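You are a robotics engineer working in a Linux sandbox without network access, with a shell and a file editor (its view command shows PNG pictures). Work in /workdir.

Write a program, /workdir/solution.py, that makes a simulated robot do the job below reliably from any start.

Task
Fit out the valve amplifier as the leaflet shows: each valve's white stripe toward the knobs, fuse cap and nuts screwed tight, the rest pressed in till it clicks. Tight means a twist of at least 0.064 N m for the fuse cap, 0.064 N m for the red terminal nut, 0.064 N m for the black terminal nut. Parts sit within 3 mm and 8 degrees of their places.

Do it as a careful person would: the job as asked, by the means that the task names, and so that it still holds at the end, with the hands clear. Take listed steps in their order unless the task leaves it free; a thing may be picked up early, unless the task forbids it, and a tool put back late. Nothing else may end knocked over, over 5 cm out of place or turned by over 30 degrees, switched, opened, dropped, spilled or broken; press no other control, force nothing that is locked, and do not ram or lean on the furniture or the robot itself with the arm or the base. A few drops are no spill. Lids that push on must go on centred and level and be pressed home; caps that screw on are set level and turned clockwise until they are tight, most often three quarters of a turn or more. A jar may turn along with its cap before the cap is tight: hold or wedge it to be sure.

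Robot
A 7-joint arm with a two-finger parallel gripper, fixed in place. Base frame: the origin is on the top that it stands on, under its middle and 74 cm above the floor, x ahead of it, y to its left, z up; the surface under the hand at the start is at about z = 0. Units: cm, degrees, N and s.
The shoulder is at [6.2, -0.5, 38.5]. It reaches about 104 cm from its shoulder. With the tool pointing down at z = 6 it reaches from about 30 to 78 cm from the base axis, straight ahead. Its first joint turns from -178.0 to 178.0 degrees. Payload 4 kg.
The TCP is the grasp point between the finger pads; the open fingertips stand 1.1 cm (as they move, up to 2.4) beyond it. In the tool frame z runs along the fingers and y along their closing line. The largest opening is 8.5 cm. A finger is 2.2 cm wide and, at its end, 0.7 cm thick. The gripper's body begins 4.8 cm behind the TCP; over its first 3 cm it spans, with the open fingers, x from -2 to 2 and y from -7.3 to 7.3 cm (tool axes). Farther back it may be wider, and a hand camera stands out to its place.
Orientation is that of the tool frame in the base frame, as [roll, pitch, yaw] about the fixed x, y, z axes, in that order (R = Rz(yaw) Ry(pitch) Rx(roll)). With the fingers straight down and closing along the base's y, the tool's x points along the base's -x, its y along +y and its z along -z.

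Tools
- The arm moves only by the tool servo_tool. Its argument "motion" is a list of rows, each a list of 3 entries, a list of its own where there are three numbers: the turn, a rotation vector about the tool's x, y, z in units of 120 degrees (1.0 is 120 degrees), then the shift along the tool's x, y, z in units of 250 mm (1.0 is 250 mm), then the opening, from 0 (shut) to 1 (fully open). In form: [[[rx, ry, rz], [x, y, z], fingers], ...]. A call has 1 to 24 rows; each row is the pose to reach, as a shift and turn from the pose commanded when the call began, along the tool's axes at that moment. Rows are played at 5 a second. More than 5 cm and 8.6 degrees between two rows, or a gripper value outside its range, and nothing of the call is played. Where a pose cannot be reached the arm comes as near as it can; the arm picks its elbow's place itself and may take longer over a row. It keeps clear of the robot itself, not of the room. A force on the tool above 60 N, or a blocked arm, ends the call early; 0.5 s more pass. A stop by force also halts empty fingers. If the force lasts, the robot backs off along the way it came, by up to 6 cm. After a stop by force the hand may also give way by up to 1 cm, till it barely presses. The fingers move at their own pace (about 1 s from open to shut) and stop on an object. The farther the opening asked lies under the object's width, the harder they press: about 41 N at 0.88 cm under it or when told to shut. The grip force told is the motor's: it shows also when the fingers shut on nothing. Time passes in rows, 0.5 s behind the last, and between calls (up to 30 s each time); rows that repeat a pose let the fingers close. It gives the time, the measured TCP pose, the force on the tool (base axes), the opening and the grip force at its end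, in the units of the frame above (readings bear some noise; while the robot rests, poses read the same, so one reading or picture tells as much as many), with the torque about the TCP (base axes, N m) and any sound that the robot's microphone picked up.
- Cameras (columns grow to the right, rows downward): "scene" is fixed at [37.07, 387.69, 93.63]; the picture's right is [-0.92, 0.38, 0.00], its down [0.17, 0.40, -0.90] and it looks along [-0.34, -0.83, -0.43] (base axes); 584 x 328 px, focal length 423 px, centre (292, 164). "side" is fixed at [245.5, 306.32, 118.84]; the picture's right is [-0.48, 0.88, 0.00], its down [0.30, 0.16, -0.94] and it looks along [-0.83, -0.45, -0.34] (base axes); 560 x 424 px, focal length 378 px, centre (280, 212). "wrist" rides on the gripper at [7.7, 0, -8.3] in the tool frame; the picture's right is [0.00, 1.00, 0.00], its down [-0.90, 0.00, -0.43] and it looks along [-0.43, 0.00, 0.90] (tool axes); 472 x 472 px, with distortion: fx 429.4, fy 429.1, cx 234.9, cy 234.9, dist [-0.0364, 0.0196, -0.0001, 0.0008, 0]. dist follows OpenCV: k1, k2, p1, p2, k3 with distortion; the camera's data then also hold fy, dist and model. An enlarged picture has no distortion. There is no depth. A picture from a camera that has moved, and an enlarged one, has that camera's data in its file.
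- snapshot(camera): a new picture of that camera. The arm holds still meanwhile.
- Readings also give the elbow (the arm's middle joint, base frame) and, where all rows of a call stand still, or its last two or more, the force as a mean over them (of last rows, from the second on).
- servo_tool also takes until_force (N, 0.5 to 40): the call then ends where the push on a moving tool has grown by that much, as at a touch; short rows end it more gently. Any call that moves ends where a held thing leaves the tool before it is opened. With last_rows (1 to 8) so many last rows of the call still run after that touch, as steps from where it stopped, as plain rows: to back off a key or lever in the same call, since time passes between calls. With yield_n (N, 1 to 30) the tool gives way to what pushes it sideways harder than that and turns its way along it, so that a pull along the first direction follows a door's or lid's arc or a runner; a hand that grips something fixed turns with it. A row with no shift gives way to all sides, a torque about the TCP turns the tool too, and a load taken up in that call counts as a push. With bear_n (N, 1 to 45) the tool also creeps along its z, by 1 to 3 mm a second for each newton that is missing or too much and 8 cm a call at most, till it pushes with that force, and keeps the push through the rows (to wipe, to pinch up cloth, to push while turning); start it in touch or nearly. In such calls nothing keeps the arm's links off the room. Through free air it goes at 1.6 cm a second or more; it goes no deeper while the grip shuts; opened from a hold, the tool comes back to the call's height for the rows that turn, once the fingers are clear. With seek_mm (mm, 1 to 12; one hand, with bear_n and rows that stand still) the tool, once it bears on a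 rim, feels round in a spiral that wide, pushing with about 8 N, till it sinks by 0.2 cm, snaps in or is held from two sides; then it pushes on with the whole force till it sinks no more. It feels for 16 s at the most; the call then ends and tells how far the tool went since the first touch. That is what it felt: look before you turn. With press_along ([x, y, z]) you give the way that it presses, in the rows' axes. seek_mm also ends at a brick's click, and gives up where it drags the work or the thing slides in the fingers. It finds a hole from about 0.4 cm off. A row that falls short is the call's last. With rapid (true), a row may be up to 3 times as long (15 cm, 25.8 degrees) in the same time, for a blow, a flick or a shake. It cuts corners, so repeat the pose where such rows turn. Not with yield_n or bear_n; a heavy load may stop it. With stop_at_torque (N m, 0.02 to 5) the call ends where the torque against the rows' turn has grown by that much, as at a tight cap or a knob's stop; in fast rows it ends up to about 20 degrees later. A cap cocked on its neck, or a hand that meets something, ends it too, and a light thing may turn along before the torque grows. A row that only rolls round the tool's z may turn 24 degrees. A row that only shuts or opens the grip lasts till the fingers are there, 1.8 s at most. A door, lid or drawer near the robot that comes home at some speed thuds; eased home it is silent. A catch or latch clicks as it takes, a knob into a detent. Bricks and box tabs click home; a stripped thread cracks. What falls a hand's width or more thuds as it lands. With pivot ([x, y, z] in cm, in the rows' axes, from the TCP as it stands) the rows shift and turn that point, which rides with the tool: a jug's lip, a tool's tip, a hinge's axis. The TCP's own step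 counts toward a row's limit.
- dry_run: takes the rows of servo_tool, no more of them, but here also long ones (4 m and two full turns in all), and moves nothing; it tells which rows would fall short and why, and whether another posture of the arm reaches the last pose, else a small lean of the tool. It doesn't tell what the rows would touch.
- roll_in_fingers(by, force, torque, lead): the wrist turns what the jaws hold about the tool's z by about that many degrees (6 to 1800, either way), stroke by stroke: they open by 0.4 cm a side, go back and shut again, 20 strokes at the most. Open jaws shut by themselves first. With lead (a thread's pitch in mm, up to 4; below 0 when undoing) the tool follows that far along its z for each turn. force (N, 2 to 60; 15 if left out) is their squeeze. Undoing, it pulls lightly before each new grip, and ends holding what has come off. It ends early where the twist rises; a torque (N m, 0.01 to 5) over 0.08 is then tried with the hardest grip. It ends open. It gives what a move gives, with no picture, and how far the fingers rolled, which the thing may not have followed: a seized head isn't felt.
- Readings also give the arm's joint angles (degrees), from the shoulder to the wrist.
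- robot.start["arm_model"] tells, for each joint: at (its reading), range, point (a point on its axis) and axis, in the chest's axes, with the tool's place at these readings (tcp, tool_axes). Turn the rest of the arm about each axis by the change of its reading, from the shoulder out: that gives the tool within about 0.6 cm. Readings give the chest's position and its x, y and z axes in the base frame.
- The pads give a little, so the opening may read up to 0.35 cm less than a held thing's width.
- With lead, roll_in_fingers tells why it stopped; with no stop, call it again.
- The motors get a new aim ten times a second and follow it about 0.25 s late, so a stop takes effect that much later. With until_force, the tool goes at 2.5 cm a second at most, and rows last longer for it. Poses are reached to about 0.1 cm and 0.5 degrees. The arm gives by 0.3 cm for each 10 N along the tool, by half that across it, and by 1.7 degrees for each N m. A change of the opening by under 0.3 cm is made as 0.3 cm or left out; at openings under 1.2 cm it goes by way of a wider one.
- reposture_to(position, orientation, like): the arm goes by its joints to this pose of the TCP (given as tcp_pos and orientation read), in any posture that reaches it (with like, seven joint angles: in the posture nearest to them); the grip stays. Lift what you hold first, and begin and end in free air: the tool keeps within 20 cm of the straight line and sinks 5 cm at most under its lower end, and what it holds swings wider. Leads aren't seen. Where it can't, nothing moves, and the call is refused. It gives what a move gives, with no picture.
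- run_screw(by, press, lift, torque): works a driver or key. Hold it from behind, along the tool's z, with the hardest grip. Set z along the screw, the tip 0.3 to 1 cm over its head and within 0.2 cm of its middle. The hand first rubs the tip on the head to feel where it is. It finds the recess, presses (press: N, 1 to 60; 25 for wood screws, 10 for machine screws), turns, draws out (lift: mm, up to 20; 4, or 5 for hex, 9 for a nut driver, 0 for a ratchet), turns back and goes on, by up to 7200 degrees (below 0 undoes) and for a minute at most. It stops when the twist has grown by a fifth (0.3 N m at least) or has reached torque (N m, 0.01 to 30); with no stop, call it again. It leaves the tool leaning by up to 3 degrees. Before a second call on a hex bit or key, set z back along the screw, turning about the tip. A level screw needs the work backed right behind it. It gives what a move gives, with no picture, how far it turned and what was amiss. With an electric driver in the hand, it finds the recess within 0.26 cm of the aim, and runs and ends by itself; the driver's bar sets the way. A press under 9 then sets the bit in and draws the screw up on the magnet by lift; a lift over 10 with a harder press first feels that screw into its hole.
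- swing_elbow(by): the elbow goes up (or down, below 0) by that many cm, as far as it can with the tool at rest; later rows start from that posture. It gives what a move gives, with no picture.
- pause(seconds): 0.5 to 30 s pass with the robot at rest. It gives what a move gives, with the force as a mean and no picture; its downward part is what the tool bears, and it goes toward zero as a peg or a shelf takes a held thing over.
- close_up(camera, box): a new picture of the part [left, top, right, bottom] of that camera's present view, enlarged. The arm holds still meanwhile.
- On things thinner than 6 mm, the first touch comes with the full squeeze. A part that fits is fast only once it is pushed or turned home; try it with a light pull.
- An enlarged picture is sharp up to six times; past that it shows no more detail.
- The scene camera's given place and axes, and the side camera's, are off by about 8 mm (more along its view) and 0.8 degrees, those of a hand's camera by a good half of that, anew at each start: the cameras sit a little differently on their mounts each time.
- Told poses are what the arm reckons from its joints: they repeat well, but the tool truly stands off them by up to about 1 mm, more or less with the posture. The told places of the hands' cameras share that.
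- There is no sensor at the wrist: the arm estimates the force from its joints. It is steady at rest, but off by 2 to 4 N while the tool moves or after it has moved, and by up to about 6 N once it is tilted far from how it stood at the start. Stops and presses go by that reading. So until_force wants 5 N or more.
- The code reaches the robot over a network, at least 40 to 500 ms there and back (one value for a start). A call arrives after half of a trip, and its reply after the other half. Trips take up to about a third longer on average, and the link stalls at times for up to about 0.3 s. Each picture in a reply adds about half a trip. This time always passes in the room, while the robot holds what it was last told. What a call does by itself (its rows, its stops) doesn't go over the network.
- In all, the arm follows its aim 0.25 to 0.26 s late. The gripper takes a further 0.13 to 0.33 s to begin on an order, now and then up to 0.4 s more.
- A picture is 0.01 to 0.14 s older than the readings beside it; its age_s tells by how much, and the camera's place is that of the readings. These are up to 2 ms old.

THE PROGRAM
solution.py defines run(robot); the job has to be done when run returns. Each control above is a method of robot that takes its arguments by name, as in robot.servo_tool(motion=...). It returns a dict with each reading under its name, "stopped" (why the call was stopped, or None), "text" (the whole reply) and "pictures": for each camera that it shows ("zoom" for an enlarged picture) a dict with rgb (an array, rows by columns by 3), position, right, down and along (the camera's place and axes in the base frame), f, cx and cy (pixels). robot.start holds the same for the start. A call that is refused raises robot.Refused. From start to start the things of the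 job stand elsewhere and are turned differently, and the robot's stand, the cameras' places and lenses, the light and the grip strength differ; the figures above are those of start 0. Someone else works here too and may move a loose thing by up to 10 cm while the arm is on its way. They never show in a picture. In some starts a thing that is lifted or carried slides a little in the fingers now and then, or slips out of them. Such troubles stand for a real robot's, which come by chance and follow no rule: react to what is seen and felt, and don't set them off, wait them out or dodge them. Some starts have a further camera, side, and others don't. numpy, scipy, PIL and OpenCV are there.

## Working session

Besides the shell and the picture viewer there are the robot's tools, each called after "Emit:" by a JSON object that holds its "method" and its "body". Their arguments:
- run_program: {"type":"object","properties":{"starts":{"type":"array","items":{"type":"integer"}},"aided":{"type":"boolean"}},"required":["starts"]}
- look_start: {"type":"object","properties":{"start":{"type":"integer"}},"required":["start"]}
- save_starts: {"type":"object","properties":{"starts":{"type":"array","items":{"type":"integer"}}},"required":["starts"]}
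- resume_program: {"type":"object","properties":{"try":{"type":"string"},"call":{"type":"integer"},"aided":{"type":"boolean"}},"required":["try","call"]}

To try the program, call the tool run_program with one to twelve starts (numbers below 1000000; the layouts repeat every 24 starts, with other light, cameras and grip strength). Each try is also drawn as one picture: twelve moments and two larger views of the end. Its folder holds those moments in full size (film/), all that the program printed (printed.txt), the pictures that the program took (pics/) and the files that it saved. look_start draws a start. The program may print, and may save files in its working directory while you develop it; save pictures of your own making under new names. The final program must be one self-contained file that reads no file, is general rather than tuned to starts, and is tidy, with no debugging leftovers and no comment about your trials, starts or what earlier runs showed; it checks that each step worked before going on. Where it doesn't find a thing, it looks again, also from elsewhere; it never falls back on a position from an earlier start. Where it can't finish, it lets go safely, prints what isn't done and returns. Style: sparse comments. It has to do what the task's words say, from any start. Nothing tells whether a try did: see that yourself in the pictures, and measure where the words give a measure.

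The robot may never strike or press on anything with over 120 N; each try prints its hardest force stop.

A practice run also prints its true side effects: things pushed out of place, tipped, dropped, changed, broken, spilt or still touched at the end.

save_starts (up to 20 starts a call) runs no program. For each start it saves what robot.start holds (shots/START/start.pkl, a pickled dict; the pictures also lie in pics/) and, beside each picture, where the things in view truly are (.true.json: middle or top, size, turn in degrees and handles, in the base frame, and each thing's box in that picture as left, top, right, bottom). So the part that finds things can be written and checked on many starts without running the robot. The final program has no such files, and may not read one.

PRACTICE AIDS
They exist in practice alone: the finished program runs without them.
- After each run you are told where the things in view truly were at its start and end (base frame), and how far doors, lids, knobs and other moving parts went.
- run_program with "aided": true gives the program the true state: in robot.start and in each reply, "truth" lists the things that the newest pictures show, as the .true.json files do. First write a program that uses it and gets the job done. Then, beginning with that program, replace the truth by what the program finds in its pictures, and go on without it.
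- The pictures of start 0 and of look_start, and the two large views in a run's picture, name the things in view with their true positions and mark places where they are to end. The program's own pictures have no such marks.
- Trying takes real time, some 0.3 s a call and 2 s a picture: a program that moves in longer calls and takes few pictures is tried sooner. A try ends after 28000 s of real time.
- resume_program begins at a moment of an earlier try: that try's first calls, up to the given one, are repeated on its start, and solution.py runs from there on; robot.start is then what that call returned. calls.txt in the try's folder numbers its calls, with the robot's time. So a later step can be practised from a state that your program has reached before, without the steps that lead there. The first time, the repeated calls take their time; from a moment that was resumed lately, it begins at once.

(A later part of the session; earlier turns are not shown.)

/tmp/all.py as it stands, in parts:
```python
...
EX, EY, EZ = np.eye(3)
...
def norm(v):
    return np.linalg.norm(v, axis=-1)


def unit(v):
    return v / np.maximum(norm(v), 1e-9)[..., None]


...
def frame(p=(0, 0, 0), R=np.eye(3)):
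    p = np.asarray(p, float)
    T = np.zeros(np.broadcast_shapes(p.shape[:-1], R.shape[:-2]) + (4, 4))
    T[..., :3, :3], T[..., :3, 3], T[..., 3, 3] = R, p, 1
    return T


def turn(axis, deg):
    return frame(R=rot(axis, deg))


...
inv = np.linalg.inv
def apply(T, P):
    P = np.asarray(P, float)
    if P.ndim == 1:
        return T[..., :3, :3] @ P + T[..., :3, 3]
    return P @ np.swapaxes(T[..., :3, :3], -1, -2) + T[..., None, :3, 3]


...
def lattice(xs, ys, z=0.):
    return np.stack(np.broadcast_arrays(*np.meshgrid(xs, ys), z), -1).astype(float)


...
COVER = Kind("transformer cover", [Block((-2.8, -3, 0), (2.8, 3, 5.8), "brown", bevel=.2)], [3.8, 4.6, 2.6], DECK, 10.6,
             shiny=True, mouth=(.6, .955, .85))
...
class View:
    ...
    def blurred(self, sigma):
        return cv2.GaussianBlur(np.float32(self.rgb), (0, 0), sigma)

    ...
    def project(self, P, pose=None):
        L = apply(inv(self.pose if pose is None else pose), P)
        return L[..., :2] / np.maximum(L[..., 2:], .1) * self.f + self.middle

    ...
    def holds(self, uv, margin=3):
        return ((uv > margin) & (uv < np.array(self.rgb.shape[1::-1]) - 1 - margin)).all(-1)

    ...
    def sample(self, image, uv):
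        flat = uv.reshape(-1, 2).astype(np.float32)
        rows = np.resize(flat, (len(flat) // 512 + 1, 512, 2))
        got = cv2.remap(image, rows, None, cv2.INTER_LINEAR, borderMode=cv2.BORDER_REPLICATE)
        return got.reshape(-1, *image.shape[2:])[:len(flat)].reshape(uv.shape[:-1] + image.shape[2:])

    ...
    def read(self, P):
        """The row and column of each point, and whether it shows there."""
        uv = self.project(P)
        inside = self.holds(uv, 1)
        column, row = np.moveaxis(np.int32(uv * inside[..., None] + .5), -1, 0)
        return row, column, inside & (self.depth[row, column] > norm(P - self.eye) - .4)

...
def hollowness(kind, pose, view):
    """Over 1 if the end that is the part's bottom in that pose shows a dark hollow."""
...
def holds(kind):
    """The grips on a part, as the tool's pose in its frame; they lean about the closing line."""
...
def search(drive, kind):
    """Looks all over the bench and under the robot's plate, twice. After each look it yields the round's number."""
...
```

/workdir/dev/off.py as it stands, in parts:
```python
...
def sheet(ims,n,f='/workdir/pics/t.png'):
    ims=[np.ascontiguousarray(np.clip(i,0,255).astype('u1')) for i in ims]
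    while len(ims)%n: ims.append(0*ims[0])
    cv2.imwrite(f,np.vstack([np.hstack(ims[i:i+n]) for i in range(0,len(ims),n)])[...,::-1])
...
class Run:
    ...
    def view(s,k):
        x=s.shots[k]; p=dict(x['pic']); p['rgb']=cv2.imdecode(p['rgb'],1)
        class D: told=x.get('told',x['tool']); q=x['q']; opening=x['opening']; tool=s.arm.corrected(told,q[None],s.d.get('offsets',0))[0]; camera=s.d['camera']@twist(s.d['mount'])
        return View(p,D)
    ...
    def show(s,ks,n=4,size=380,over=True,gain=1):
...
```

```bash
cd /workdir && cat src/70_handle.py; cat dev/dbg.py
```

```text
# ---------------------------------------------------------------- handling

SQUEEZE = 1.2


def lower(drive, T, force=10, step=1.):
    """Comes down to T and tells how far short of it a touch stopped the hand."""
    drive.line(T, step, until_force=force)
    return drive.tool[2, 3] - T[2, 3]


def approach(drive, stance, opening):
    drive.gape(opening)
    drive.travel(stance.postures)
    if drive.asked != opening:
        drive.grip(opening)


def centred(grasp, kind):
    """A part's pose in the tool's frame once the jaws have closed on it."""
    endwise = abs(grasp[1, 2]) > .8
    axis = unit(grasp[:3, 2] * ([0, 1, 0] if endwise else [1, 0, 1]))
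    R = Rotation.align_vectors([axis], [grasp[:3, 2]])[0].as_matrix() @ grasp[:3, :3]
    if not kind.round:
        R = R @ rot(EZ, wrap(4 * heading(R[1])) / 4)
    middle = EZ * (kind.height / 2 if endwise else kind.holds[0])
    return frame(apply(grasp, middle) * [1, 0, 1], R) @ frame(-middle)


def check_place(drive, part):
    """Refines the pose of a part that lies just under the hand."""
    before, view = part.pose, drive.picture(part.middle, part.kind.height + 5)
    if hidden(part.middle[None], view.eye, [body for body in drive.world.bodies() if body is not part])[0]:
        return
    rate(drive.world, [view])
    share = refit(drive.world, part, [view], .2, .03, .01)
    if share < .25 or share < .6 and likeness(part.kind.skin, part.pose[None], [view])[0] < -.2:
        part.pose = before
        raise Trouble(f"the {part.kind.name} has moved")


def held_picture(drive):
    part = drive.held
    part.pose = drive.tool @ part.grasp
    return drive.picture(part.middle, part.kind.height + 5)


def take(drive, part, way):
    """Comes down on the part and grips it."""
    kind, stance, before = part.kind, way.taking, part.pose
    approach(drive, stance, stance.opening)
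    fingers = apply(stance.tool, hand_balls(round(stance.opening, 1))[0])
    gap = min(apply(part.pose, kind.hull)[:, 2].max() + .8 - fingers[:, 2].min(), stance.rise)
    if lower(drive, raised(stance.tool, gap)) > .5:
        raise Trouble("something is in the way")
    if not part.seat:
        check_place(drive, part)
    tool = part.pose @ inv(before) @ stance.tool
    drive.settle(raised(tool, gap))
    if lower(drive, tool) > .4:
        drive.world.vain.append(part.middle)
        raise Trouble("something is in the way")
    drive.settle(tool)
    drive.grip(max(way.hold.width - SQUEEZE, 0))
    if not max(way.hold.width - .5, .3) < drive.opening < way.hold.width + .25:
        part.seat = None
        drive.world.vain.append(part.middle)
        raise Trouble(f"the grip on the {kind.name} failed")
    part.grasp, part.width, drive.held = centred(inv(drive.tool) @ part.pose, kind), way.hold.width, part
    drive.world.parts.remove(part)
    part.imprint = Imprint(part, held_picture(drive))


def has_slid(drive):
    """Sees how the part sits in the fingers, and tells whether that has changed much.

    Edges behind the part can deceive, so a slide has to show from two heights.
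    """
    part, before, here, views = drive.held, drive.held.grasp, drive.tool, [held_picture(drive)]
    if part.imprint.find(before, views) is not before:
        drive.line(raised(here, 2))
        views.append(held_picture(drive))
        part.grasp = part.imprint.find(before, views)
        lower(drive, here, 7, .5)
    part.pose = drive.tool @ part.grasp
    return norm((part.grasp - before)[:3, 3]) > .3 or angle(part.grasp[:3, 2], before[:3, 2]) > 3


def carry(drive, way, height):
    """Brings what is held to that height over its goal. Gives the way, which is a new one if the part slid."""
    drive.line(raised(drive.tool, way.taking.rise if way.taking else 0))
    for _ in range(4):
        drive.travel(way.leaving.postures)
        if lower(drive, raised(way.leaving.tool, min(height, way.leaving.rise))) > .5:
            raise Trouble("something is in the way")
        if not has_slid(drive):
            return way
        drive.rise(CLEAR)
        if not (way := replan(drive, [way.goal])):
            break
    raise Trouble("the part slid in the fingers")


def target(drive, way):
    """The tool's pose, nearest to the planned one, that puts the held part exactly at its goal."""
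    kind = drive.held.kind
    spins = [0] if kind.keyed and way.goal.seat else np.arange(0, 360, .5) if kind.round else kind.spins
    tools = way.goal.pose @ turn(EZ, spins) @ inv(drive.held.grasp)
    return tools[(tools[:, :3, :3] * way.leaving.tool[:3, :3]).sum((1, 2)).argmax()]


def let_go(drive, opening):
    part, drive.held = drive.held, None
    part.pose, part.score = drive.tool @ part.grasp, 2
    if part.seat:
        part.pose = drive.world.amp.pose @ frame((*part.seat, max(part.pose[2, 3], part.kind.home)))
    drive.world.parts.append(part)
    drive.grip(opening)


def set_down(drive, way):
    way = carry(drive, way, 3)
    tool = target(drive, way)
    drive.settle(raised(tool, 1))
    if lower(drive, raised(tool, -1.5), 6, .4) > 2.2:
        raise Trouble("it didn't come to rest on the bench")
    let_go(drive, way.leaving.opening)
    drive.line(raised(drive.tool, way.leaving.rise))


def draw_out(drive, part, touch, pull, posture):
    """Bears lightly on the part and drags it toward the open."""
    drive.gape(0)
    drive.travel([posture])
    drive.grip(0)
    try:
        drive.line(raised(touch, .4), 1, until_force=10)
        lower(drive, raised(touch, -.8), 6, .1)
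        drive.line(down_by(drive, .15))
        drive.line(frame(pull) @ drive.tool, .6)
        part.pose = frame(pull) @ part.pose
    finally:
        drive.line(down_by(drive, drive.tool[2, 3] - touch[2, 3] - .4))
        drive.line(drive.tool @ frame(-9 * EZ))


def down_by(drive, depth):
    return raised(drive.tool, -depth)


def feel_in(drive, goal, home, slack):
    """Brings the part down into its seat, to about slack over home, which is the tool's pose with the part fitted.

    Gives home anew, as the part may have slid meanwhile.
    """
    kind, part = goal.kind, drive.held

    def is_in(spare):
        return "snap" in drive.heard or drive.tool[2, 3] - home[2, 3] < slack + spare

    drive.settle(raised(home, kind.entry - kind.home + .5))
    lower(drive, raised(home, -.1), 7, .5)
    if not is_in(0):
        before = part.grasp
        has_slid(drive)
        home = raised(home, (home @ before - home @ part.grasp)[2, 3])
    if not is_in(0):
        drive.rows([drive.tool] * 3, bear_n=10, seek_mm=5, press_along=(-drive.tool[2, :3]).tolist())
        if norm(drive.force[:2]) > 8:
            drive.line(frame(drive.force * [1, 1, 0] / 70) @ drive.tool)
    if not is_in(.2):
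        raise Trouble(f"the {kind.name} doesn't go in")
    part.seat = goal.seat
    return home


def press(drive, hardest=False):
    """Presses down, harder step by step, till it clicks or the hand slips, and takes the load off again.

    Tells whether it clicked or, if that is to count, bore the hardest push.
    """
    for _ in range(14):
        before, load = drive.tool[2, 3], drive.force[2]
        if "snap" in drive.heard or load > 46:
            break
        drive.rows(between(drive.tool, down_by(drive, .2), 4) + [down_by(drive, .2)])
        note_press(drive)
        if drive.held and load > 12 and before - drive.tool[2, 3] > .08:
            break
    borne = hardest and drive.force[2] > 44
    if drive.force[2] > 8:
        drive.line(down_by(drive, (4 - drive.force[2]) / 36))
    return "snap" in drive.heard or borne


def push_home(drive, part):
    """Presses on the top of a part in its seat, with the lowest edge of the fingertips over its axis.

    The part is fast if its top is then as low as it should be, and it has clicked or borne the hardest push.
    """
    kind, opening, options = part.kind, 2.6 * (part.kind is SHIELD), []
    part.pose = drive.world.amp.pose @ frame((*part.seat, kind.home))
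    for lean, spin in product((0, 9, -9, 18, -18, 27, -27, 36, -36), (0,) if kind.round else (0, 90)):
        if all(stance.cost > (lean / 15) ** 2 + 2 for stance in options):
            top = frame(EZ * (kind.height + .6), rot(EZ, spin) @ rot(EY, 180 + lean))
            options += stances(drive, part, Hold(0, top @ frame((1.1 * np.sign(lean), 0, -tip(opening))), opening), 15, None)
    stance = min(options, key=lambda option: option.cost)
    if stance.cost == np.inf:
        return
    approach(drive, stance, opening)
    drive.heard, pushed = "", False
    if lower(drive, raised(stance.tool, .3), 8, .5) < .2:
        drive.settle(raised(stance.tool, .3))
        lower(drive, raised(stance.tool, -.7), 6, .1)
        pushed = press(drive, hardest=True)
    excess = drive.tool[2, 3] - stance.tool[2, 3] + .6
    note_push(drive, part, pushed, excess)
    part.fast, part.pose = pushed and excess < .3, raised(part.pose, max(excess, 0))
    drive.settle(raised(stance.tool, stance.rise))


def free_turn(drive, axis, opening, drop):
    """How far the hand can turn about the upright axis, clockwise and the other way."""
    reach, turns = [], np.arange(4, 89, 4)
    for way in (-1, 1):
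        tools = axis @ turn(EZ, way * turns) @ inv(axis) @ drive.tool
        clear = np.min([crowding(drive.world, raised(tools, -drop), w, [0, drop], None, None) < np.inf
                        for w in (drive.held.width, opening)], 0)
        q, count = drive.q[None], 0
        for tool, free in zip(tools, clear):
            q, good = drive.arm.follow(q, raised(tool, -drop / 2))
            if not (free and good[0] and drive.arm_room(q)[0] > 0):
                break
            count += 1
        while count and not drive.allows(raised(tools[:count], -drop), opening):
            count -= 1
        reach.append(4 * count)
    return reach


def arc(drive, axis, degrees, drop=0.):
    count = int(abs(degrees) / 8.2) + 1
    share = np.r_[np.arange(1, count + 1), count] / count
    return raised(axis @ turn(EZ, degrees * share) @ inv(axis) @ drive.tool, -drop * share)


def screw_on(drive, goal, home):
    """Sets the part on its thread and turns it clockwise till several strokes in a row meet a stop at once."""
    part, (length, pitch) = drive.held, goal.kind.thread
    axis = frame((home @ part.grasp)[:3, 3])
    forward, back = free_turn(drive, axis, part.width + .7, drive.tool[2, 3] - home[2, 3])
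    if (stroke := forward + back) < 24:
        raise Trouble("no room to turn")
    drive.rows(arc(drive, axis, back))
    start = axis @ turn(EZ, back) @ inv(axis) @ home
    if not part.seat:
        start = feel_in(drive, goal, start, length + .12)
    height, posture, stalls = drive.tool[2, 3] - start[2, 3], drive.q, 0
    for _ in range(4500 // stroke):
        drop = np.clip(height, 0, pitch * stroke / 360)
        drive.grip(part.width - SQUEEZE)
        begun, height = drive.tool, height - drop
        stopped = drive.rows(arc(drive, axis, -stroke, drop + .1), stop_at_torque=.13)
        turned = norm(rotvec(begun[:3, :3].T @ drive.tool[:3, :3]))
        stalls = stalls + 1 if stopped and turned < 15 else 0
        note_turn(drive, stroke * (_ + 1), stopped, turned, height)
        if stopped:
            # Once the part is tight, the fingers slip on it.
            drive.rows(arc(drive, axis, turned - stroke, drive.tool[2, 3] - begun[2, 3] + drop + .1))
        drive.grip(part.width + .7)
        if stalls >= 4 and height < .05:
            drive.rows(arc(drive, axis, forward))
            return True
        drive.rows(arc(drive, axis, stroke))
        drive.line(raised(start, height))
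        if np.abs(drive.q - posture).max() > 20:
            break
    drive.rows(arc(drive, axis, -back))
    return False


def check_fuse(drive, part):
    """Looks at the fuse in its holder, from here and, in doubt, from above. An empty holder shows a dark bore."""
    bore = apply(part.pose, EZ * (FUSE.entry - FUSE.home))
    for again in (False, True):
        if again:
            drive.aim(part.middle, 20, *from_above(25))
        view = drive.picture(part.middle, 9)
        inside, rim = (np.median(view.sample(view.shades()[..., 0], view.project(bore + ring)))
                       for ring in (circle(.12, 0, 8), circle(.72, -.7, 24)))
        filled = inside > rim + .1
        if filled and refit(drive.world, Part(FUSE, part.pose), [view], .2, .1, .01) > .5:
            part.fast = True
            return
    if not filled:
        drive.world.parts.remove(part)
        drive.world.fallen = FUSE, bore


def make_fast(drive, part):
    """Sees to a part that has been left in its seat. If it won't stay there, it counts as loose again."""
    if not part.fast:
        (check_fuse if part.kind is FUSE else push_home)(drive, part)
    note_fit(drive, part, part.fast)
    if not part.fast:
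        part.seat = None
        drive.world.tumble(part.kind)
        raise Trouble(f"the {part.kind.name} isn't fast")


def fit(drive, way):
    """Puts what is held into its seat, unless it is there, and makes it fast."""
    world, part, kind = drive.world, drive.held, drive.held.kind
    if part.seat:
        home = down_by(drive, part.pose[2, 3] - way.goal.pose[2, 3])
    else:
        way = carry(drive, way, kind.entry - kind.home + 2)
        home = sight_amplifier(drive) @ inv(world.amp.pose) @ target(drive, way)
    drive.heard = ""
    if kind.thread:
        if not screw_on(drive, way.goal, home):
            raise Trouble(f"the {kind.name} isn't tight")
        part.fast = True
    else:
        home = feel_in(drive, way.goal, home, 1 if kind is FUSE else .35)
        # Pressing a short part could let the fingers slip down onto the deck.
        clicked = "snap" in drive.heard or kind.height > 4 and press(drive)
        part.fast = kind is not FUSE and clicked and drive.tool[2, 3] - home[2, 3] < .25
        note_home(drive, clicked, home)
    let_go(drive, min(way.leaving.opening, part.width + (.7 if kind.thread else 1.2)))
    drive.line(raised(drive.tool, way.leaving.rise))
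    part.pose = way.goal.pose
    make_fast(drive, part)
import pickle as _pk, time as _tm, traceback as _tb
KINDS=list(dict.fromkeys(k for k,_ in STEPS))
np.set_printoptions(precision=2,suppress=True,linewidth=200)
_S=dict(shots=[],t0=_tm.time(),log=None,drive=None,calls=0,truth=[],depth=0)
def L(*a):
    if _S['log'] is None: _S['log']=open('log.txt','w')
    print('[%d c%d p%d]'%(_tm.time()-_S['t0'],_S['calls'],len(_S['shots'])),*[round(float(x),2) if isinstance(x,(float,np.floating)) else x for x in a],file=_S['log'],flush=True)
class _R:
    def __init__(s,r): s.r=r; s.Refused=r.Refused; s.start=r.start
    def __getattr__(s,n):
        f=getattr(s.r,n)
        def g(**k):
            try: r=f(**k)
            except s.Refused as e: 
                d=_S['drive']
                if n!='reposture_to': L('REFUSED',n,str(e)[:200])
                elif np.abs(d.q-k['like']).max()<15:
                    T=d.arm.forward(np.array([k['like']]))[0][0]; D=inv(d.tool)@T
                    t=s.r.dry_run(motion=[[(rotvec(D[:3,:3])/120).tolist(),(D[:3,3]/25).tolist(),min(1,d.asked/OPEN)]])['text']
                    L('REFUSED',d.q.round(),np.round(k['like']),d.tool[:3,3].round(),np.round(k['position']),T[:3,2],t[:30].replace('\n',' '),str(e)[:200])
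                raise
            _S['calls']+=1; d=_S['drive']
            if n=='close_up':
                p=dict(r['pictures']['zoom']); p['rgb']=cv2.imencode('.jpg',p['rgb'],[1,97])[1]
                _S['shots'].append(dict(pic=p,told=d.told,tool=d.tool,opening=d.opening,q=d.q,truth=r.get('truth'),held=d.held and (d.held.kind.name,d.held.grasp),parts=[(q.kind.name,q.pose,q.seat) for q in d.world.parts],call=_S['calls']))
                _S['truth']=r.get('truth') or []
            else:
                ex=[l[:150] for l in r['text'].split('\n') if l.split(':')[0] not in('time_s','tcp_pos','orientation','contact_force','ft_torque','opening','grip_force','joint angles','elbow','chest position','chest axes') and not l.startswith(('joints allow','mean','stops so far','hardest press'))]
                hp=[l for l in r['text'].split('\n') if 'hardest' in l]
                if hp!=_S.get('hp') and hp: _S['hp']=hp; L('  HP',*[h[:120] for h in hp])
                if n=='dry_run': 'every row is in' in r['text'] or L('   dry_run',r['text'][:120].replace('\n',' '))
                elif ex or (set(k)-{'motion','position','orientation','like'} and r['stopped']): L('    ',n,{a:b for a,b in k.items() if a in('until_force','bear_n')},r['tcp_pos'],'F',r['contact_force'],'w',r['opening'],*ex)
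            return r
        return g
def _tr(part):
    T=[t for t in _S['truth'] if t['name']==part.kind.name]
    if T:
        t=min(T,key=lambda t:norm(part.middle-t['centre'])); return 'err',part.middle-t['centre'],'tilt',round(part.tilt,1),t['tilt'],'yaw',round(heading(part.pose[:3,0]),1),t['yaw']
    return (part.middle,round(part.tilt,1))
def _wrap(name,after):
    f=globals()[name]
    def g(*a,**k):
        r=f(*a,**k); after(r,*a,**k); return r
    globals()[name]=g
def _pl(p,*a,**k):
    if p: L(' plan %.1f'%p.cost,'goal',p.goal.pose[:3,3],round(p.goal.tilt),'hold',p.hold.tool[:3,3],'lean %d/%d'%(angle(p.taking.tool[:3,2],-EZ),angle(p.leaving.tool[:3,2],-EZ)),'open',p.taking.opening-p.hold.width,p.leaving.opening-p.hold.width)
_wrap('plan',_pl)
_wrap('examine',lambda r,d,g,k:L('EXAMINE',k.name,g.middle,*(('score',r.score,*_tr(r),r.keyed) if r else ['NONE'])))
_wrap('refit',lambda r,w,p,v,s,l,t:L('   refit',p.kind.name,s,'share',r,*_tr(p)))
_wrap('stripe_angle',lambda r,p,v:L('   stripe',r and np.array(r)))
_wrap('take',lambda r,d,p,pl:L(' took w',d.opening,pl.hold.width))
_wrap('sight_amplifier',lambda r,d:L('  amp shift',apply(r@inv(d.world.amp.pose),d.held.middle*[1,1,0])-d.held.middle*[1,1,0]))
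_wrap('feel_in',lambda r,d,k,h,s:L('  felt in',d.tool[:3,3]-h[:3,3],'F',d.force,d.heard))
_wrap('way_out',lambda r,d,p:L(' way_out',r and (round(angle(r[0][:3,2],-EZ)),r[1].round(1))))
_wrap('look_everywhere',lambda r,d:L('SURVEY'))
_wrap('replan',lambda r,d,g:L(' replan',r and r.cost))
_wrap('free_turn',lambda r,*a:L('  free turn',np.array(r)))
_wrap('get_to_know',lambda r,d:L('KNOWN',d.mount,d.offsets,[round((s.centre-s.extent)[k],1) for k,s in enumerate(d.world.walls.solids[:2])],[(p.kind.name,p.middle.round().tolist(),round(p.tilt),round(float(p.score),2)) for p in d.world.parts]))
def note_slip(x,best,still):
    p=_S['drive'].held; L('  inhand SLID?' if best>still+.04 else '  inhand',x*[1,15,1],best,still,len(p.imprint.points),*_tr(p))
def note_mouth(p,d,u): L('  mouth',p.kind.name,np.array(d),u)
def note_turn(d,t,s,a,h): L('   turned',t,d.tool[2,3],s and round(a),'h',h)
def note_press(d): L('   press',d.held and d.held.kind.name,d.tool[2,3],d.force[2],d.heard)
def note_push(d,p,pushed,e): L('  PUSHED',p.kind.name,pushed,d.heard,'excess',e)
def note_home(d,c,h): L('  athome',d.held.kind.name,c,d.tool[2,3]-h[2,3])
def note_fit(d,p,done):
    d.picture(p.middle,p.kind.height+6); g=Part(p.kind,d.world.amp.pose@frame((*p.seat,p.kind.home))); L('FITTED',p.kind.name,done,'dz',p.pose[2,3]-g.pose[2,3],*_tr(g))
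def note_trouble(d,t): L('TROUBLE',str(t)[:200])
import os as _os,glob as _gl,io as _io,zlib as _zl
class _P(_pk.Pickler):
    def persistent_id(s,o):
        if isinstance(o,Kind): return ('K',o.name)
        if isinstance(o,_R): return ('R',)
        if type(o) in (Part,Body,World,Clutter,Round,Block,Arm,View,Driver,Imprint) : return None
        if isinstance(o,type) and o.__name__ in globals() and globals()[o.__name__] is o: return ('T',o.__name__)
class _U(_pk.Unpickler):
    def persistent_load(s,p): return [k for k in KINDS if k.name==p[1]][0] if p[0]=='K' else _S['R'] if p[0]=='R' else globals()[p[1]]
class _Late(BaseException): pass
_adv=advance
def advance(d,kind,place,tries):
    if _tm.time()-_S['t0']>globals().get('LIMIT',9000): raise _Late()
    b=_io.BytesIO(); _P(b).dump(d); open('ck%04d'%_S['calls'],'wb').write(_zl.compress(b.getvalue(),1)); L('STEP',kind.name,place)
    return _adv(d,kind,place,tries)
_run=run; _D=Driver.__init__
def _init(s,robot,world):
    if globals().get('RESUME'):
        r,c=RESUME; d=_U(_io.BytesIO(_zl.decompress(open(_gl.glob('/workdir/runs/%s/ck%04d'%(r,c))[0],'rb').read()))).load()
        s.__dict__.update(d.__dict__)
        if not hasattr(s,'offsets'): s.offsets=np.zeros(7); s.told_camera=s.camera; s.camera=s.camera@twist(s.mount); s.first.pose=np.eye(4); s.world.leaflet.solids=LEAFLET
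        s.note(robot.start); _S['calls']=c
        for p in s.world.parts: p.solids=p.kind.solids
        s.world.__dict__.setdefault('bench',s.world.fixed(s.world.cells+.3*EZ)>.3)
        for a,b in World().__dict__.items(): s.world.__dict__.setdefault(a,b)
        globals()['get_to_know']=lambda d:None
    else: _D(s,robot,world)
    _S['drive']=s
Driver.__init__=_init
def run(robot):
    _S['R']=_R(robot)
    try: _run(_S['R'])
    except (Exception,_Late): L(_tb.format_exc()); print(_tb.format_exc()[-60:])
    finally:
        d=_S['drive']; L('END'); _pk.dump(dict(shots=_S['shots'],mount=d.mount,offsets=d.offsets,camera=d.told_camera,amp=d.world.amp and d.world.amp.pose,wood=d.world.wood,leaflet=d.world.leaflet and d.world.leaflet.pose,holder=d.world.holder and d.world.holder.pose,start={k:v for k,v in robot.start.items() if k!='pictures'}),open('data.pkl','wb'))
_rows=Driver.rows
def _rows2(s,poses,**o):
    q=s.q[None]
    for T in s.arm.forward(q)[0]@inv(s.tool)@np.array(poses): q,_=s.arm.follow(q,T)
    r=_rows(s,poses,**o)
    if not r:
        e=norm(np.diff(s.arm.forward(np.vstack([q,s.q]))[1][:,3],axis=0))[0]; room=s.arm_room(s.q[None])[0]
        if e>1.5 or room<1: L('    stray',__import__('sys')._getframe(1).f_code.co_name,len(poses),e,'room',room)
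    return r
Driver.rows=_rows2
```

```bash
cd /workdir/runs/047_start798788 && grep -E "STEP|TROUBLE|EXAMINE|plan|mouth|way_out|FITTED|SURVEY|inhand|took|felt" log.txt | awk 'NR<=90' | cut -c1-170
```

```text
[244 c57 p26] STEP transformer cover (-12.5, 6.2)
[269 c61 p28] EXAMINE transformer cover [40.18 -9.87  2.9 ] score 0.99 [ 40.01 -10.06   2.88] 0.0 False
[279 c61 p28]  plan 5.2 goal [37.18 26.53  5.61] 0 hold [-0.   -0.    4.87] lean 0/0 open 2.2 2.2
[295 c73 p30]  took w 5.61 5.6
[318 c91 p30] TROUBLE the transformer cover slipped out
[323 c94 p31] STEP transformer cover (-12.5, 6.2)
[331 c98 p33] EXAMINE transformer cover [34.19 14.93  8.51] NONE
[347 c106 p36]   mouth transformer cover [0.   0.06 0.22 0.   0.   0.  ] 4
[352 c108 p37]   mouth transformer cover [0.   0.07 0.22 0.   0.   0.14] 3
[354 c110 p38]   mouth transformer cover [0.   0.08 0.22 0.   0.   0.14] 3
[355 c112 p39]   mouth transformer cover [0.   0.09 0.22 0.   0.   0.16] 3
[356 c112 p39] EXAMINE transformer cover [ 54.88 -15.41   2.9 ] score 1.02 [ 55.15 -15.37   2.86] 0.0 False
[359 c112 p39]  plan 4.7 goal [37.18 26.53  5.61] 0 hold [-0.   -0.    4.87] lean 0/0 open 2.2 2.2
[375 c127 p41]  took w 5.61 5.6
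[376 c128 p41] TROUBLE the transformer cover slipped out
[381 c131 p42] STEP transformer cover (-12.5, 6.2)
[393 c135 p44]   mouth transformer cover [0.   0.04 0.   0.   0.   0.39] 4
[398 c137 p45]   mouth transformer cover [0.   0.06 0.24 0.   0.   0.3 ] 3
[399 c139 p46]   mouth transformer cover [0.   0.07 0.26 0.   0.   0.26] 3
[400 c141 p47]   mouth transformer cover [0.   0.08 0.25 0.   0.   0.24] 3
[401 c141 p47] EXAMINE transformer cover [ 52.43 -14.78   2.9 ] score 1.01 [ 52.15 -14.76   2.86] 0.0 False
[403 c141 p47]  plan 4.6 goal [37.18 26.53  5.61] 0 hold [-0.   -0.    4.87] lean 0/0 open 2.2 2.2
[416 c153 p49]  took w 5.61 5.6
[445 c177 p50]   inhand [ 0.   -0.22  0.02] 0.47 0.46 636 [37.13 26.5  15.5 ] 0.1
[452 c181 p51]   felt in [ 0.1  -0.    0.08] F [0.2 0.9 2.7] 
[466 c191 p52] FITTED transformer cover True dz 0.0 [37.18 26.53  8.51] 0.0
[466 c191 p52] STEP transformer cover (12.5, 6.2)
[475 c196 p54]   mouth transformer cover [0.   0.   0.   0.17 0.06 0.  ] 4
[479 c198 p55]   mouth transformer cover [0.   0.91 0.06 0.17 0.2  0.  ] 2
[483 c201 p56]   mouth transformer cover [0.17 0.91 0.06 0.09 0.16 0.  ] 1
[484 c201 p56] EXAMINE transformer cover [34.74 14.18  8.51] score 1.0 [34.26 14.5   8.5 ] 14.4 False
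[488 c201 p56]  plan 4.8 goal [37.2   1.53  5.61] 0 hold [-0.   -0.    4.87] lean 14/0 open 2.2 2.2
[500 c213 p57] TROUBLE the grip on the transformer cover failed
[504 c215 p57] STEP transformer cover (12.5, 6.2)
[519 c220 p59] EXAMINE transformer cover [34.3 14.4  8.5] NONE
[597 c260 p78] SURVEY
[618 c265 p80]   mouth transformer cover [0.   0.   0.68 0.   0.07 0.  ] 4
[624 c269 p81]   mouth transformer cover [ 0.   -0.11  0.68  0.32  0.1   0.  ] 2
[629 c271 p82]   mouth transformer cover [ 0.3  -0.11  0.68  0.31  0.16  0.  ] 1
[629 c271 p82] EXAMINE transformer cover [34.64 16.53  8.51] score 0.94 [34.11 16.55  8.6 ] 7.7 False
[633 c271 p82]  plan 5.4 goal [37.2   1.53  5.61] 0 hold [-0.   -0.    4.87] lean 7/0 open 2.2 2.2
[644 c284 p84]  took w 5.64 5.6
[660 c297 p85]   inhand [0.   0.53 0.05] 0.33 0.32 628 [37.1   1.52 15.66] 0.3
[668 c303 p87]   inhand [-0.01 -0.82  0.11] 0.3 0.3 628 [37.11  1.58 12.71] 0.1
[690 c304 p87] TROUBLE the transformer cover doesn't go in
[693 c306 p88]   inhand SLID? [ 0.06 -1.12 -0.27] 0.3 0.21 628 [36.88  0.97 21.21] 0.1
[701 c308 p89]   inhand SLID? [ 0.06 -1.12 -0.27] 0.28 0.2 628 [36.88  0.99 23.17] 0.2
[704 c309 p89]  replan 0.43
[717 c317 p90]   inhand [ 0.   -0.37  0.04] 0.32 0.31 628 [ 51.04 -17.88   5.86] 0.1
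[724 c323 p90] STEP transformer cover (12.5, 6.2)
[733 c329 p92]   mouth transformer cover [0.   1.44 0.21 0.   0.   0.  ] 4
[734 c329 p92] EXAMINE transformer cover [ 51.02 -17.93   2.15] score 1.18 [ 51.01 -18.04   2.99] 90.0 False
[755 c329 p92]  way_out None
[769 c333 p94] EXAMINE red terminal nut [ 46.07 -26.49   0.85] score 1.06 [ 46.02 -26.39   0.86] 0.0 False
[773 c333 p94]  plan 3.8 goal [16.97 40.02  0.  ] 0 hold [-0.75  0.    3.11] lean 24/24 open 2.2 2.2
[787 c345 p96]  took w 1.88 1.89
[815 c362 p97]   inhand [ 0.1  -2.32 -0.14] 0.27 0.24 602 [17.   39.91  3.73] 0.4
[822 c368 p97] STEP transformer cover (12.5, 6.2)
[834 c374 p99]   mouth transformer cover [1.4  0.   0.14 0.   0.   0.  ] 4
[835 c374 p99] EXAMINE transformer cover [ 51.01 -18.04   2.99] score 1.21 [ 51.01 -18.04   2.99] 90.0 False
[859 c374 p99]  way_out None
[859 c374 p99] TROUBLE no way to grip the transformer cover
[868 c375 p99] STEP transformer cover (12.5, 6.2)
[878 c379 p101]   mouth transformer cover [1.56 0.   0.13 0.   0.   0.  ] 4
[878 c379 p101] EXAMINE transformer cover [ 51.01 -18.04   2.99] score 1.21 [ 51.02 -18.07   2.98] 90.0 False
[892 c379 p101]  way_out (32, array([ 2.8, -2.8,  0. ]))
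[909 c388 p101] STEP transformer cover (12.5, 6.2)
[920 c394 p103] EXAMINE transformer cover [ 53.85 -20.9    2.98] NONE
[934 c400 p106]   mouth transformer cover [0.   1.66 0.15 0.   0.   0.  ] 4
[934 c400 p106] EXAMINE transformer cover [ 53.03 -17.43   2.9 ] score 1.02 [ 53.03 -17.36   2.99] 90.0 False
[949 c400 p106]  way_out (8, array([7., 0., 0.]))
[970 c409 p106] STEP transformer cover (12.5, 6.2)
[981 c416 p108]   mouth transformer cover [0.   0.03 0.57 0.   0.   0.  ] 4
[989 c420 p109]   mouth transformer cover [0.   0.03 0.57 0.   0.04 0.  ] 3
[990 c422 p110]   mouth transformer cover [0.   0.04 0.57 0.   0.05 0.  ] 3
[991 c424 p111]   mouth transformer cover [0.   0.04 0.57 0.   0.05 0.  ] 3
[992 c424 p111] EXAMINE transformer cover [ 60.03 -17.36   2.99] score 1.18 [ 59.78 -17.37   2.94] 0.0 False
[993 c424 p111]  plan 5.6 goal [37.2   1.53  5.61] 0 hold [0.17 0.   5.56] lean 10/9 open 2.2 2.2
[1010 c437 p113]  took w 5.78 6.0
[1038 c461 p114]   inhand [-0.01  0.22  0.03] 0.36 0.35 581 [37.25  1.62 15.51] 0.3
[1046 c466 p116]   inhand [-0.01  0.15  0.03] 0.33 0.32 581 [37.17  1.54 13.45] 0.3
[1067 c467 p116] TROUBLE the transformer cover doesn't go in
[1071 c469 p117]   inhand [ 0.02  0.15 -0.04] 0.33 0.32 581 [37.42  1.95 22.25] 0.2
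[1071 c469 p117]  replan 0.37
[1089 c480 p118]   inhand [ 0.01  0.22 -0.04] 0.37 0.36 581 [ 35.13 -12.05   5.96] 0.5
[1095 c486 p118] STEP transformer cover (12.5, 6.2)
[1105 c492 p120]   mouth transformer cover [0.11 0.   0.07 0.   0.   0.  ] 4
[1108 c494 p121]   mouth transformer cover [0.11 0.   0.07 0.   0.   0.16] 3
[1111 c496 p122]   mouth transformer cover [0.11 0.   0.14 0.   0.25 0.16] 2
[1114 c499 p123]   mouth transformer cover [0.11 1.07 0.1  0.   0.25 0.16] 1
```

```bash
cd /workdir/runs/047_start991349 && awk -F'[c ]' '$3>=770 && $3<=900' log.txt | grep -E "STEP|stray|free|TROUBLE|FITTED|plan" | cut -c1-150 | awk 'NR<12 || NR%6==0'; cat ../../dev/off.py
```

```text
[1630 c781 p98]     stray screw_on 16 0.68 room 0.41
[1633 c782 p98]     stray grip 2 0.13 room 0.37
[1645 c786 p98]     stray screw_on 16 0.4 room 0.27
[1648 c787 p98]     stray grip 2 0.05 room 0.23
[1660 c792 p98]     stray screw_on 13 0.72 room -0.3
[1662 c793 p98]     stray grip 2 0.05 room -0.34
[1674 c798 p98]     stray screw_on 10 0.19 room 0.1
[1676 c799 p98]     stray grip 2 0.05 room 0.06
[1686 c803 p98]     stray screw_on 16 0.15 room 0.31
[1688 c804 p98]     stray grip 2 0.05 room 0.27
[1701 c808 p98]     stray screw_on 16 0.69 room -0.33
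[1704 c809 p98]     stray grip 2 0.05 room -0.37
[1763 c827 p98]     stray grip 2 0.07 room 0.1
[1816 c844 p98]     stray grip 2 0.0 room -1.21
[1871 c862 p98]     stray grip 2 0.58 room -1.4
[1912 c880 p98]     stray grip 2 0.07 room -1.64
import glob,pickle,sys,time,os
for f in sorted(glob.glob('/workdir/src/*.py')): exec(compile(open(f).read(),f,'exec'))
np.set_printoptions(precision=2,suppress=True,linewidth=170)
RUN={int(d.split('start')[1]):d for d in glob.glob('/workdir/runs/018_*')+glob.glob('/workdir/runs/019_*')+glob.glob('/workdir/runs/020_*')}
def load(n,cal=True):
    d=pickle.load(open(RUN[n]+'/data.pkl','rb')); m=np.zeros(6)
    if cal: d['amp'],m=pickle.load(open('/workdir/dev/cal.pkl','rb'))[n]
    d['mount']=m
    T=[]
    for t in d['truth']:
        if not any(u['name']==t['name'] and norm(np.subtract(u['centre'],t['centre']))<1 for u in T): T.append(t)
    d['truth']=T
    return d
def sheet(ims,n,f='/workdir/pics/t.png'):
    ims=[np.ascontiguousarray(np.clip(i,0,255).astype('u1')) for i in ims]
    while len(ims)%n: ims.append(0*ims[0])
    cv2.imwrite(f,np.vstack([np.hstack(ims[i:i+n]) for i in range(0,len(ims),n)])[...,::-1])
KINDS=list(dict.fromkeys(k for k,_ in STEPS)); K={k.name:k for k in KINDS}
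class Run:
    def __init__(s,r):
        s.dir=glob.glob('/workdir/runs/%s*'%r)[0]; s.d=pickle.load(open(s.dir+'/data.pkl','rb')); s.shots=s.d['shots']; x=s.shots[0]; p=x['pic']
        s.d.setdefault('camera',inv(x['tool'])@frame(p['position'],Rotation.from_matrix(np.array([p['right'],p['down'],p['along']]).T).as_matrix()))
        s.arm=Arm(s.d['start'])
    def view(s,k):
        x=s.shots[k]; p=dict(x['pic']); p['rgb']=cv2.imdecode(p['rgb'],1)
        class D: told=x.get('told',x['tool']); q=x['q']; opening=x['opening']; tool=s.arm.corrected(told,q[None],s.d.get('offsets',0))[0]; camera=s.d['camera']@twist(s.d['mount'])
        return View(p,D)
    def world(s,k):
        d=s.d; w=World(); w.furnish(d['amp']); w.fence(43.3,38.3); w.wood=d['wood']; w.leaflet.pose=d['leaflet']; w.explored=True
        w.holder=None if d['holder'] is None else Body(HOLDER,d['holder'])
        for a,T,seat in s.shots[k]['parts']:
            w.parts.append(Part(K[a],T)); w.parts[-1].seat=seat
        return w
    def drive(s,k):
        class R: start=dict(s.d['start'],pictures=pickle.load(open('/workdir/shots/0/start.pkl','rb'))['pictures'])
        d=Driver(R,s.world(k)); d.q,d.tool,d.opening=s.shots[k]['q'],s.shots[k]['tool'],s.shots[k]['opening']; d.told=s.shots[k].get('told',d.tool); d.told_camera=s.d['camera']; d.adjust(s.d['mount'],s.d.get('offsets',np.zeros(7)),[]); return d
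    def show(s,ks,n=4,size=380,over=True,gain=1):
        ims=[]
        for k in ks:
            v=s.view(k); im=np.ascontiguousarray(cv2.resize(np.float32(v.rgb)*gain,(size,size))); x=s.shots[k]
            if over:
                for a,T in [(a,T) for a,T,_ in x['parts']]+([(x['held'][0],x['tool']@x['held'][1])] if x['held'] else []):
                    for p in outline(v,K[a].solids,T,[],.5)[1]: cv2.circle(im,tuple(np.int32(p*size/v.rgb.shape[0])),1,(255,255,0),-1)
            cv2.putText(im,str(k),(4,16),0,.55,(0,255,0),2); ims.append(im)
        sheet(ims,n)
import io,zlib
def ck(run,call=None):
    f=sorted(glob.glob('/workdir/runs/%s/ck*'%run)); f=f[-1] if call is None else [x for x in f if int(x[-4:])<=call][-1]
    class U(pickle.Unpickler):
        def persistent_load(s,p): return K[p[1]] if p[0]=='K' else None if p[0]=='R' else globals()[p[1]]
    d=U(io.BytesIO(zlib.decompress(open(f,'rb').read()))).load()
    for p in d.world.parts: p.solids=p.kind.solids
    d.world.__dict__.setdefault('bench',d.world.fixed(d.world.cells+.3*EZ)>.3)
    for a,b in World().__dict__.items(): d.world.__dict__.setdefault(a,b)
    return d
def note_slip(*a): note_slip.last=a
def note_mouth(p,d,u): print("  mouth",np.array(d),u)
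```

```bash
cd /workdir/runs/047_start798788 && grep -E "STEP|TROUBLE|EXAMINE|plan|mouth|way_out|FITTED|SURVEY|inhand|took|felt" log.txt | awk 'NR>90 && NR<=135' | cut -c1-150; cd /workdir; export OMP_NUM_THREADS=1 OPENBLAS_NUM_THREADS=1; python3 - <<'P'
exec(open('dev/off.py').read())
r=Run('047_start798788')
r.show([52,53,54,55,79,80,81,82,106,107,108,109,118,119,121,122],n=4,size=330,over=False)
P
```

```text
[1115 c499 p123] EXAMINE transformer cover [ 34.95 -11.98   2.85] score 1.19 [ 34.9  -12.07   2.98] 90.0 False
[1140 c499 p123]  way_out (20, array([ 6.5, -2.7,  0. ]))
[1161 c508 p123] STEP transformer cover (12.5, 6.2)
[1174 c513 p125]   mouth transformer cover [0.   0.07 0.   0.02 0.   0.  ] 4
[1179 c515 p126]   mouth transformer cover [0.   0.1  0.   0.02 0.15 0.  ] 3
[1181 c517 p127]   mouth transformer cover [0.   0.09 0.   0.02 0.15 0.38] 2
[1185 c521 p128]   mouth transformer cover [0.   0.07 0.   0.02 0.15 0.38] 2
[1186 c521 p128] EXAMINE transformer cover [ 41.37 -14.74   2.98] score 0.81 [ 40.87 -14.25   2.99] 0.0 False
[1187 c521 p128]  plan 5.8 goal [37.2   1.53  5.61] 0 hold [-0.   -0.    5.67] lean 0/0 open 2.2 2.2
[1199 c534 p130]  took w 5.61 5.6
[1215 c551 p131]   inhand [ 0.01 -0.07  0.02] 0.56 0.56 683 [37.08  1.5  15.47] 0.4
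[1222 c557 p133]   inhand [ 0.02  0.   -0.02] 0.55 0.55 683 [37.03  1.49 13.55] 0.3
[1242 c558 p133] TROUBLE the transformer cover doesn't go in
[1245 c560 p134]   inhand [-0.    0.22 -0.02] 0.56 0.54 683 [37.39  1.98 21.23] 0.1
[1245 c560 p134]  replan 0.58
[1274 c587 p135]   inhand [ 0.01  0.38 -0.07] 0.58 0.57 683 [ 6.98 63.94  5.84] 0.1
[1280 c593 p135] STEP transformer cover (12.5, 6.2)
[1290 c598 p137]   mouth transformer cover [ 0.    0.   -0.01  0.    0.23  0.  ] 4
[1296 c602 p138]   mouth transformer cover [0.05 0.   0.03 0.   0.23 0.27] 2
[1297 c604 p139]   mouth transformer cover [0.04 0.   0.04 0.   0.23 0.28] 2
[1298 c606 p140]   mouth transformer cover [0.04 0.   0.04 0.   0.23 0.29] 2
[1299 c606 p140] EXAMINE transformer cover [ 6.9  64.06  2.88] score 1.21 [ 6.89 64.2   3.  ] 90.0 False
[1299 c606 p140]  plan 14.3 goal [37.2   1.53  5.61] 0 hold [-0.   -1.08  4.88] lean 44/45 open 2.2 2.2
[1312 c620 p142]  took w 5.61 5.6
[1339 c639 p143]   inhand SLID? [-0.06 -1.27  1.01] 0.49 0.02 539 [37.24  1.52 15.5 ] 0.1
[1345 c641 p144]   inhand SLID? [-0.12  2.33  1.26] 0.43 0.01 539 [37.25  1.48 17.49] 0.1
[1349 c643 p144]  replan None
[1349 c643 p144] TROUBLE the part slid in the fingers
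[1353 c645 p145]   inhand [ 0.   -0.45  0.01] 0.55 0.55 539 [36.32  1.5  21.69] 2.4
[1353 c645 p145]  replan 1.73
[1383 c670 p146]   inhand [ 0.1  -2.62 -0.18] 0.56 0.55 539 [ 7.03 63.99  5.89] 0.1
[1389 c676 p146] STEP transformer cover (12.5, 6.2)
[1399 c682 p148]   mouth transformer cover [0.   0.02 0.   0.   0.15 0.  ] 4
[1405 c685 p149]   mouth transformer cover [0.   0.11 0.19 0.   0.15 0.49] 2
[1406 c687 p150]   mouth transformer cover [0.   0.14 0.21 0.   0.15 0.51] 2
[1408 c689 p151]   mouth transformer cover [0.   0.17 0.21 0.   0.15 0.51] 2
[1408 c689 p151] EXAMINE transformer cover [ 6.99 64.03  2.9 ] score 1.22 [ 6.93 63.85  2.91] 0.0 False
[1409 c689 p151]  plan 6.0 goal [37.2   1.53  5.61] 0 hold [0.17 0.   4.76] lean 9/10 open 2.2 2.2
[1421 c701 p153]  took w 6.01 6.0
[1450 c726 p154]   inhand SLID? [-0.06  0.22  0.25] 0.51 0.43 637 [37.12  1.58 15.47] 0.3
[1457 c728 p155]   inhand SLID? [-0.05  0.    0.25] 0.39 0.33 637 [37.09  1.62 17.49] 0.4
[1466 c734 p156]   felt in [-0.05 -0.05 -0.17] F [-0.1  0.4 -0.4] 
[1476 c742 p157] FITTED transformer cover True dz 0.0 [37.2   1.53  8.51] 0.0
[1476 c742 p157] STEP capacitor (-4, 6.2)
[1485 c747 p159] EXAMINE capacitor [ 36.68 -21.79   1.76] score 1.07 [ 36.73 -21.68   1.75] 90.0 False
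```

View /workdir/pics/t.png

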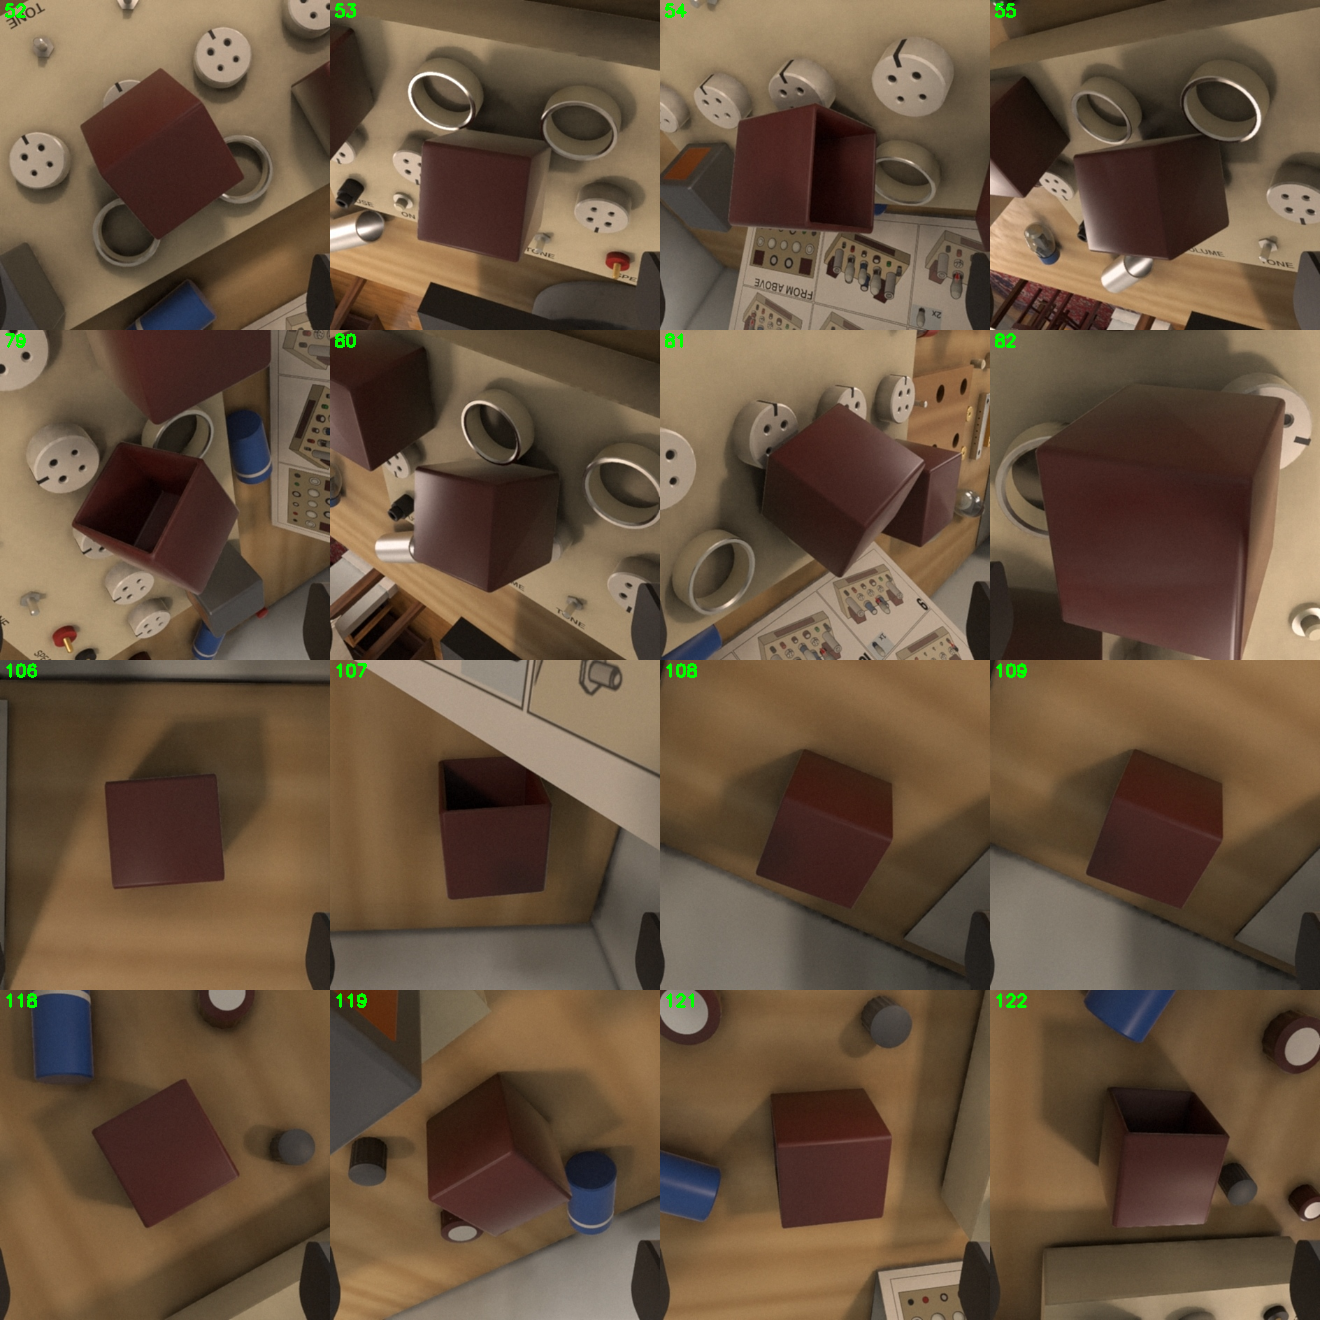

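```bash
cd /workdir; grep -c "mouth transformer" runs/0[34]*/log.txt | grep -v ":0" ; export OMP_NUM_THREADS=1 OPENBLAS_NUM_THREADS=1; cat > dev/tmouth.py <<'P'
exec(open('dev/off.py').read())
import re
tiles=[];data=[]
mid=frame(EZ*COVER.height/2)
turns=[turn(EY,0),turn(EY,180)]+[turn(a,x) for a in (EX,EY) for x in (90,-90)]
for f in sorted(glob.glob('runs/04*/log.txt')+glob.glob('runs/03[5-9]*/log.txt')):
    txt=open(f).read()
    if 'mouth transformer' not in txt or not os.path.exists(f[:-7]+'data.pkl'): continue
    r=Run(f.split('/')[1]); ps=[]
    for l in txt.split('\n'):
        m=re.match(r'\[\d+ c\d+ p(\d+)\]\s+(mouth transformer|EXAMINE transformer)',l)
        if not m: continue
        p=int(m[1])
        if m[2].startswith('mouth'): ps+=[p-1] if ps else [p-2,p-1]
        elif ps:
            mm=re.search(r'score \S+ \[(.*?)\]',l)
            if mm and p<len(r.shots):
                c=np.array(mm[1].split(),float)
                c2=[T for a,T,_ in r.shots[p]['parts'] if a==COVER.name and norm(apply(T,mid[:3,3])-c)<.5]
                if c2:
                    for k in sorted(set(ps)):
                        v=r.view(k)
                        for t in turns:
                            T=c2[0]@mid@t@inv(mid); face=-unit(v.eye-T[:3,3])@T[:3,2]
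                            if face>.35:
                                g=lattice(np.linspace(-3.4,3.4,69),np.linspace(-3.4,3.4,69))
                                uv=v.project(apply(T,g))
                                if v.holds(uv).mean()>.9:
                                    data.append((f,k,face,hollowness(COVER,T,v),v.sample(v.blurred(.8),uv)))
            ps=[]
pickle.dump(data,open('dev/mouth.pkl','wb')); print(len(data))
data.sort(key=lambda d:-d[3])
ims=[]
for i,d in enumerate(data[:192]):
    im=np.ascontiguousarray(cv2.resize(d[4]*1.6,(82,82))); cv2.putText(im,'%d %.1f'%(i,d[3]),(1,10),0,.36,(0,255,0),1); ims.append(im)
pickle.dump(data,open('dev/mouth.pkl','wb'))
sheet(ims,16)
P
python3 dev/tmouth.py
```

```text
runs/030_start48/log.txt:3
runs/030_start53/log.txt:22
runs/039_start101/log.txt:7
runs/039_start106/log.txt:3
runs/040_start128/log.txt:4
runs/047_start798788/log.txt:38
84
```

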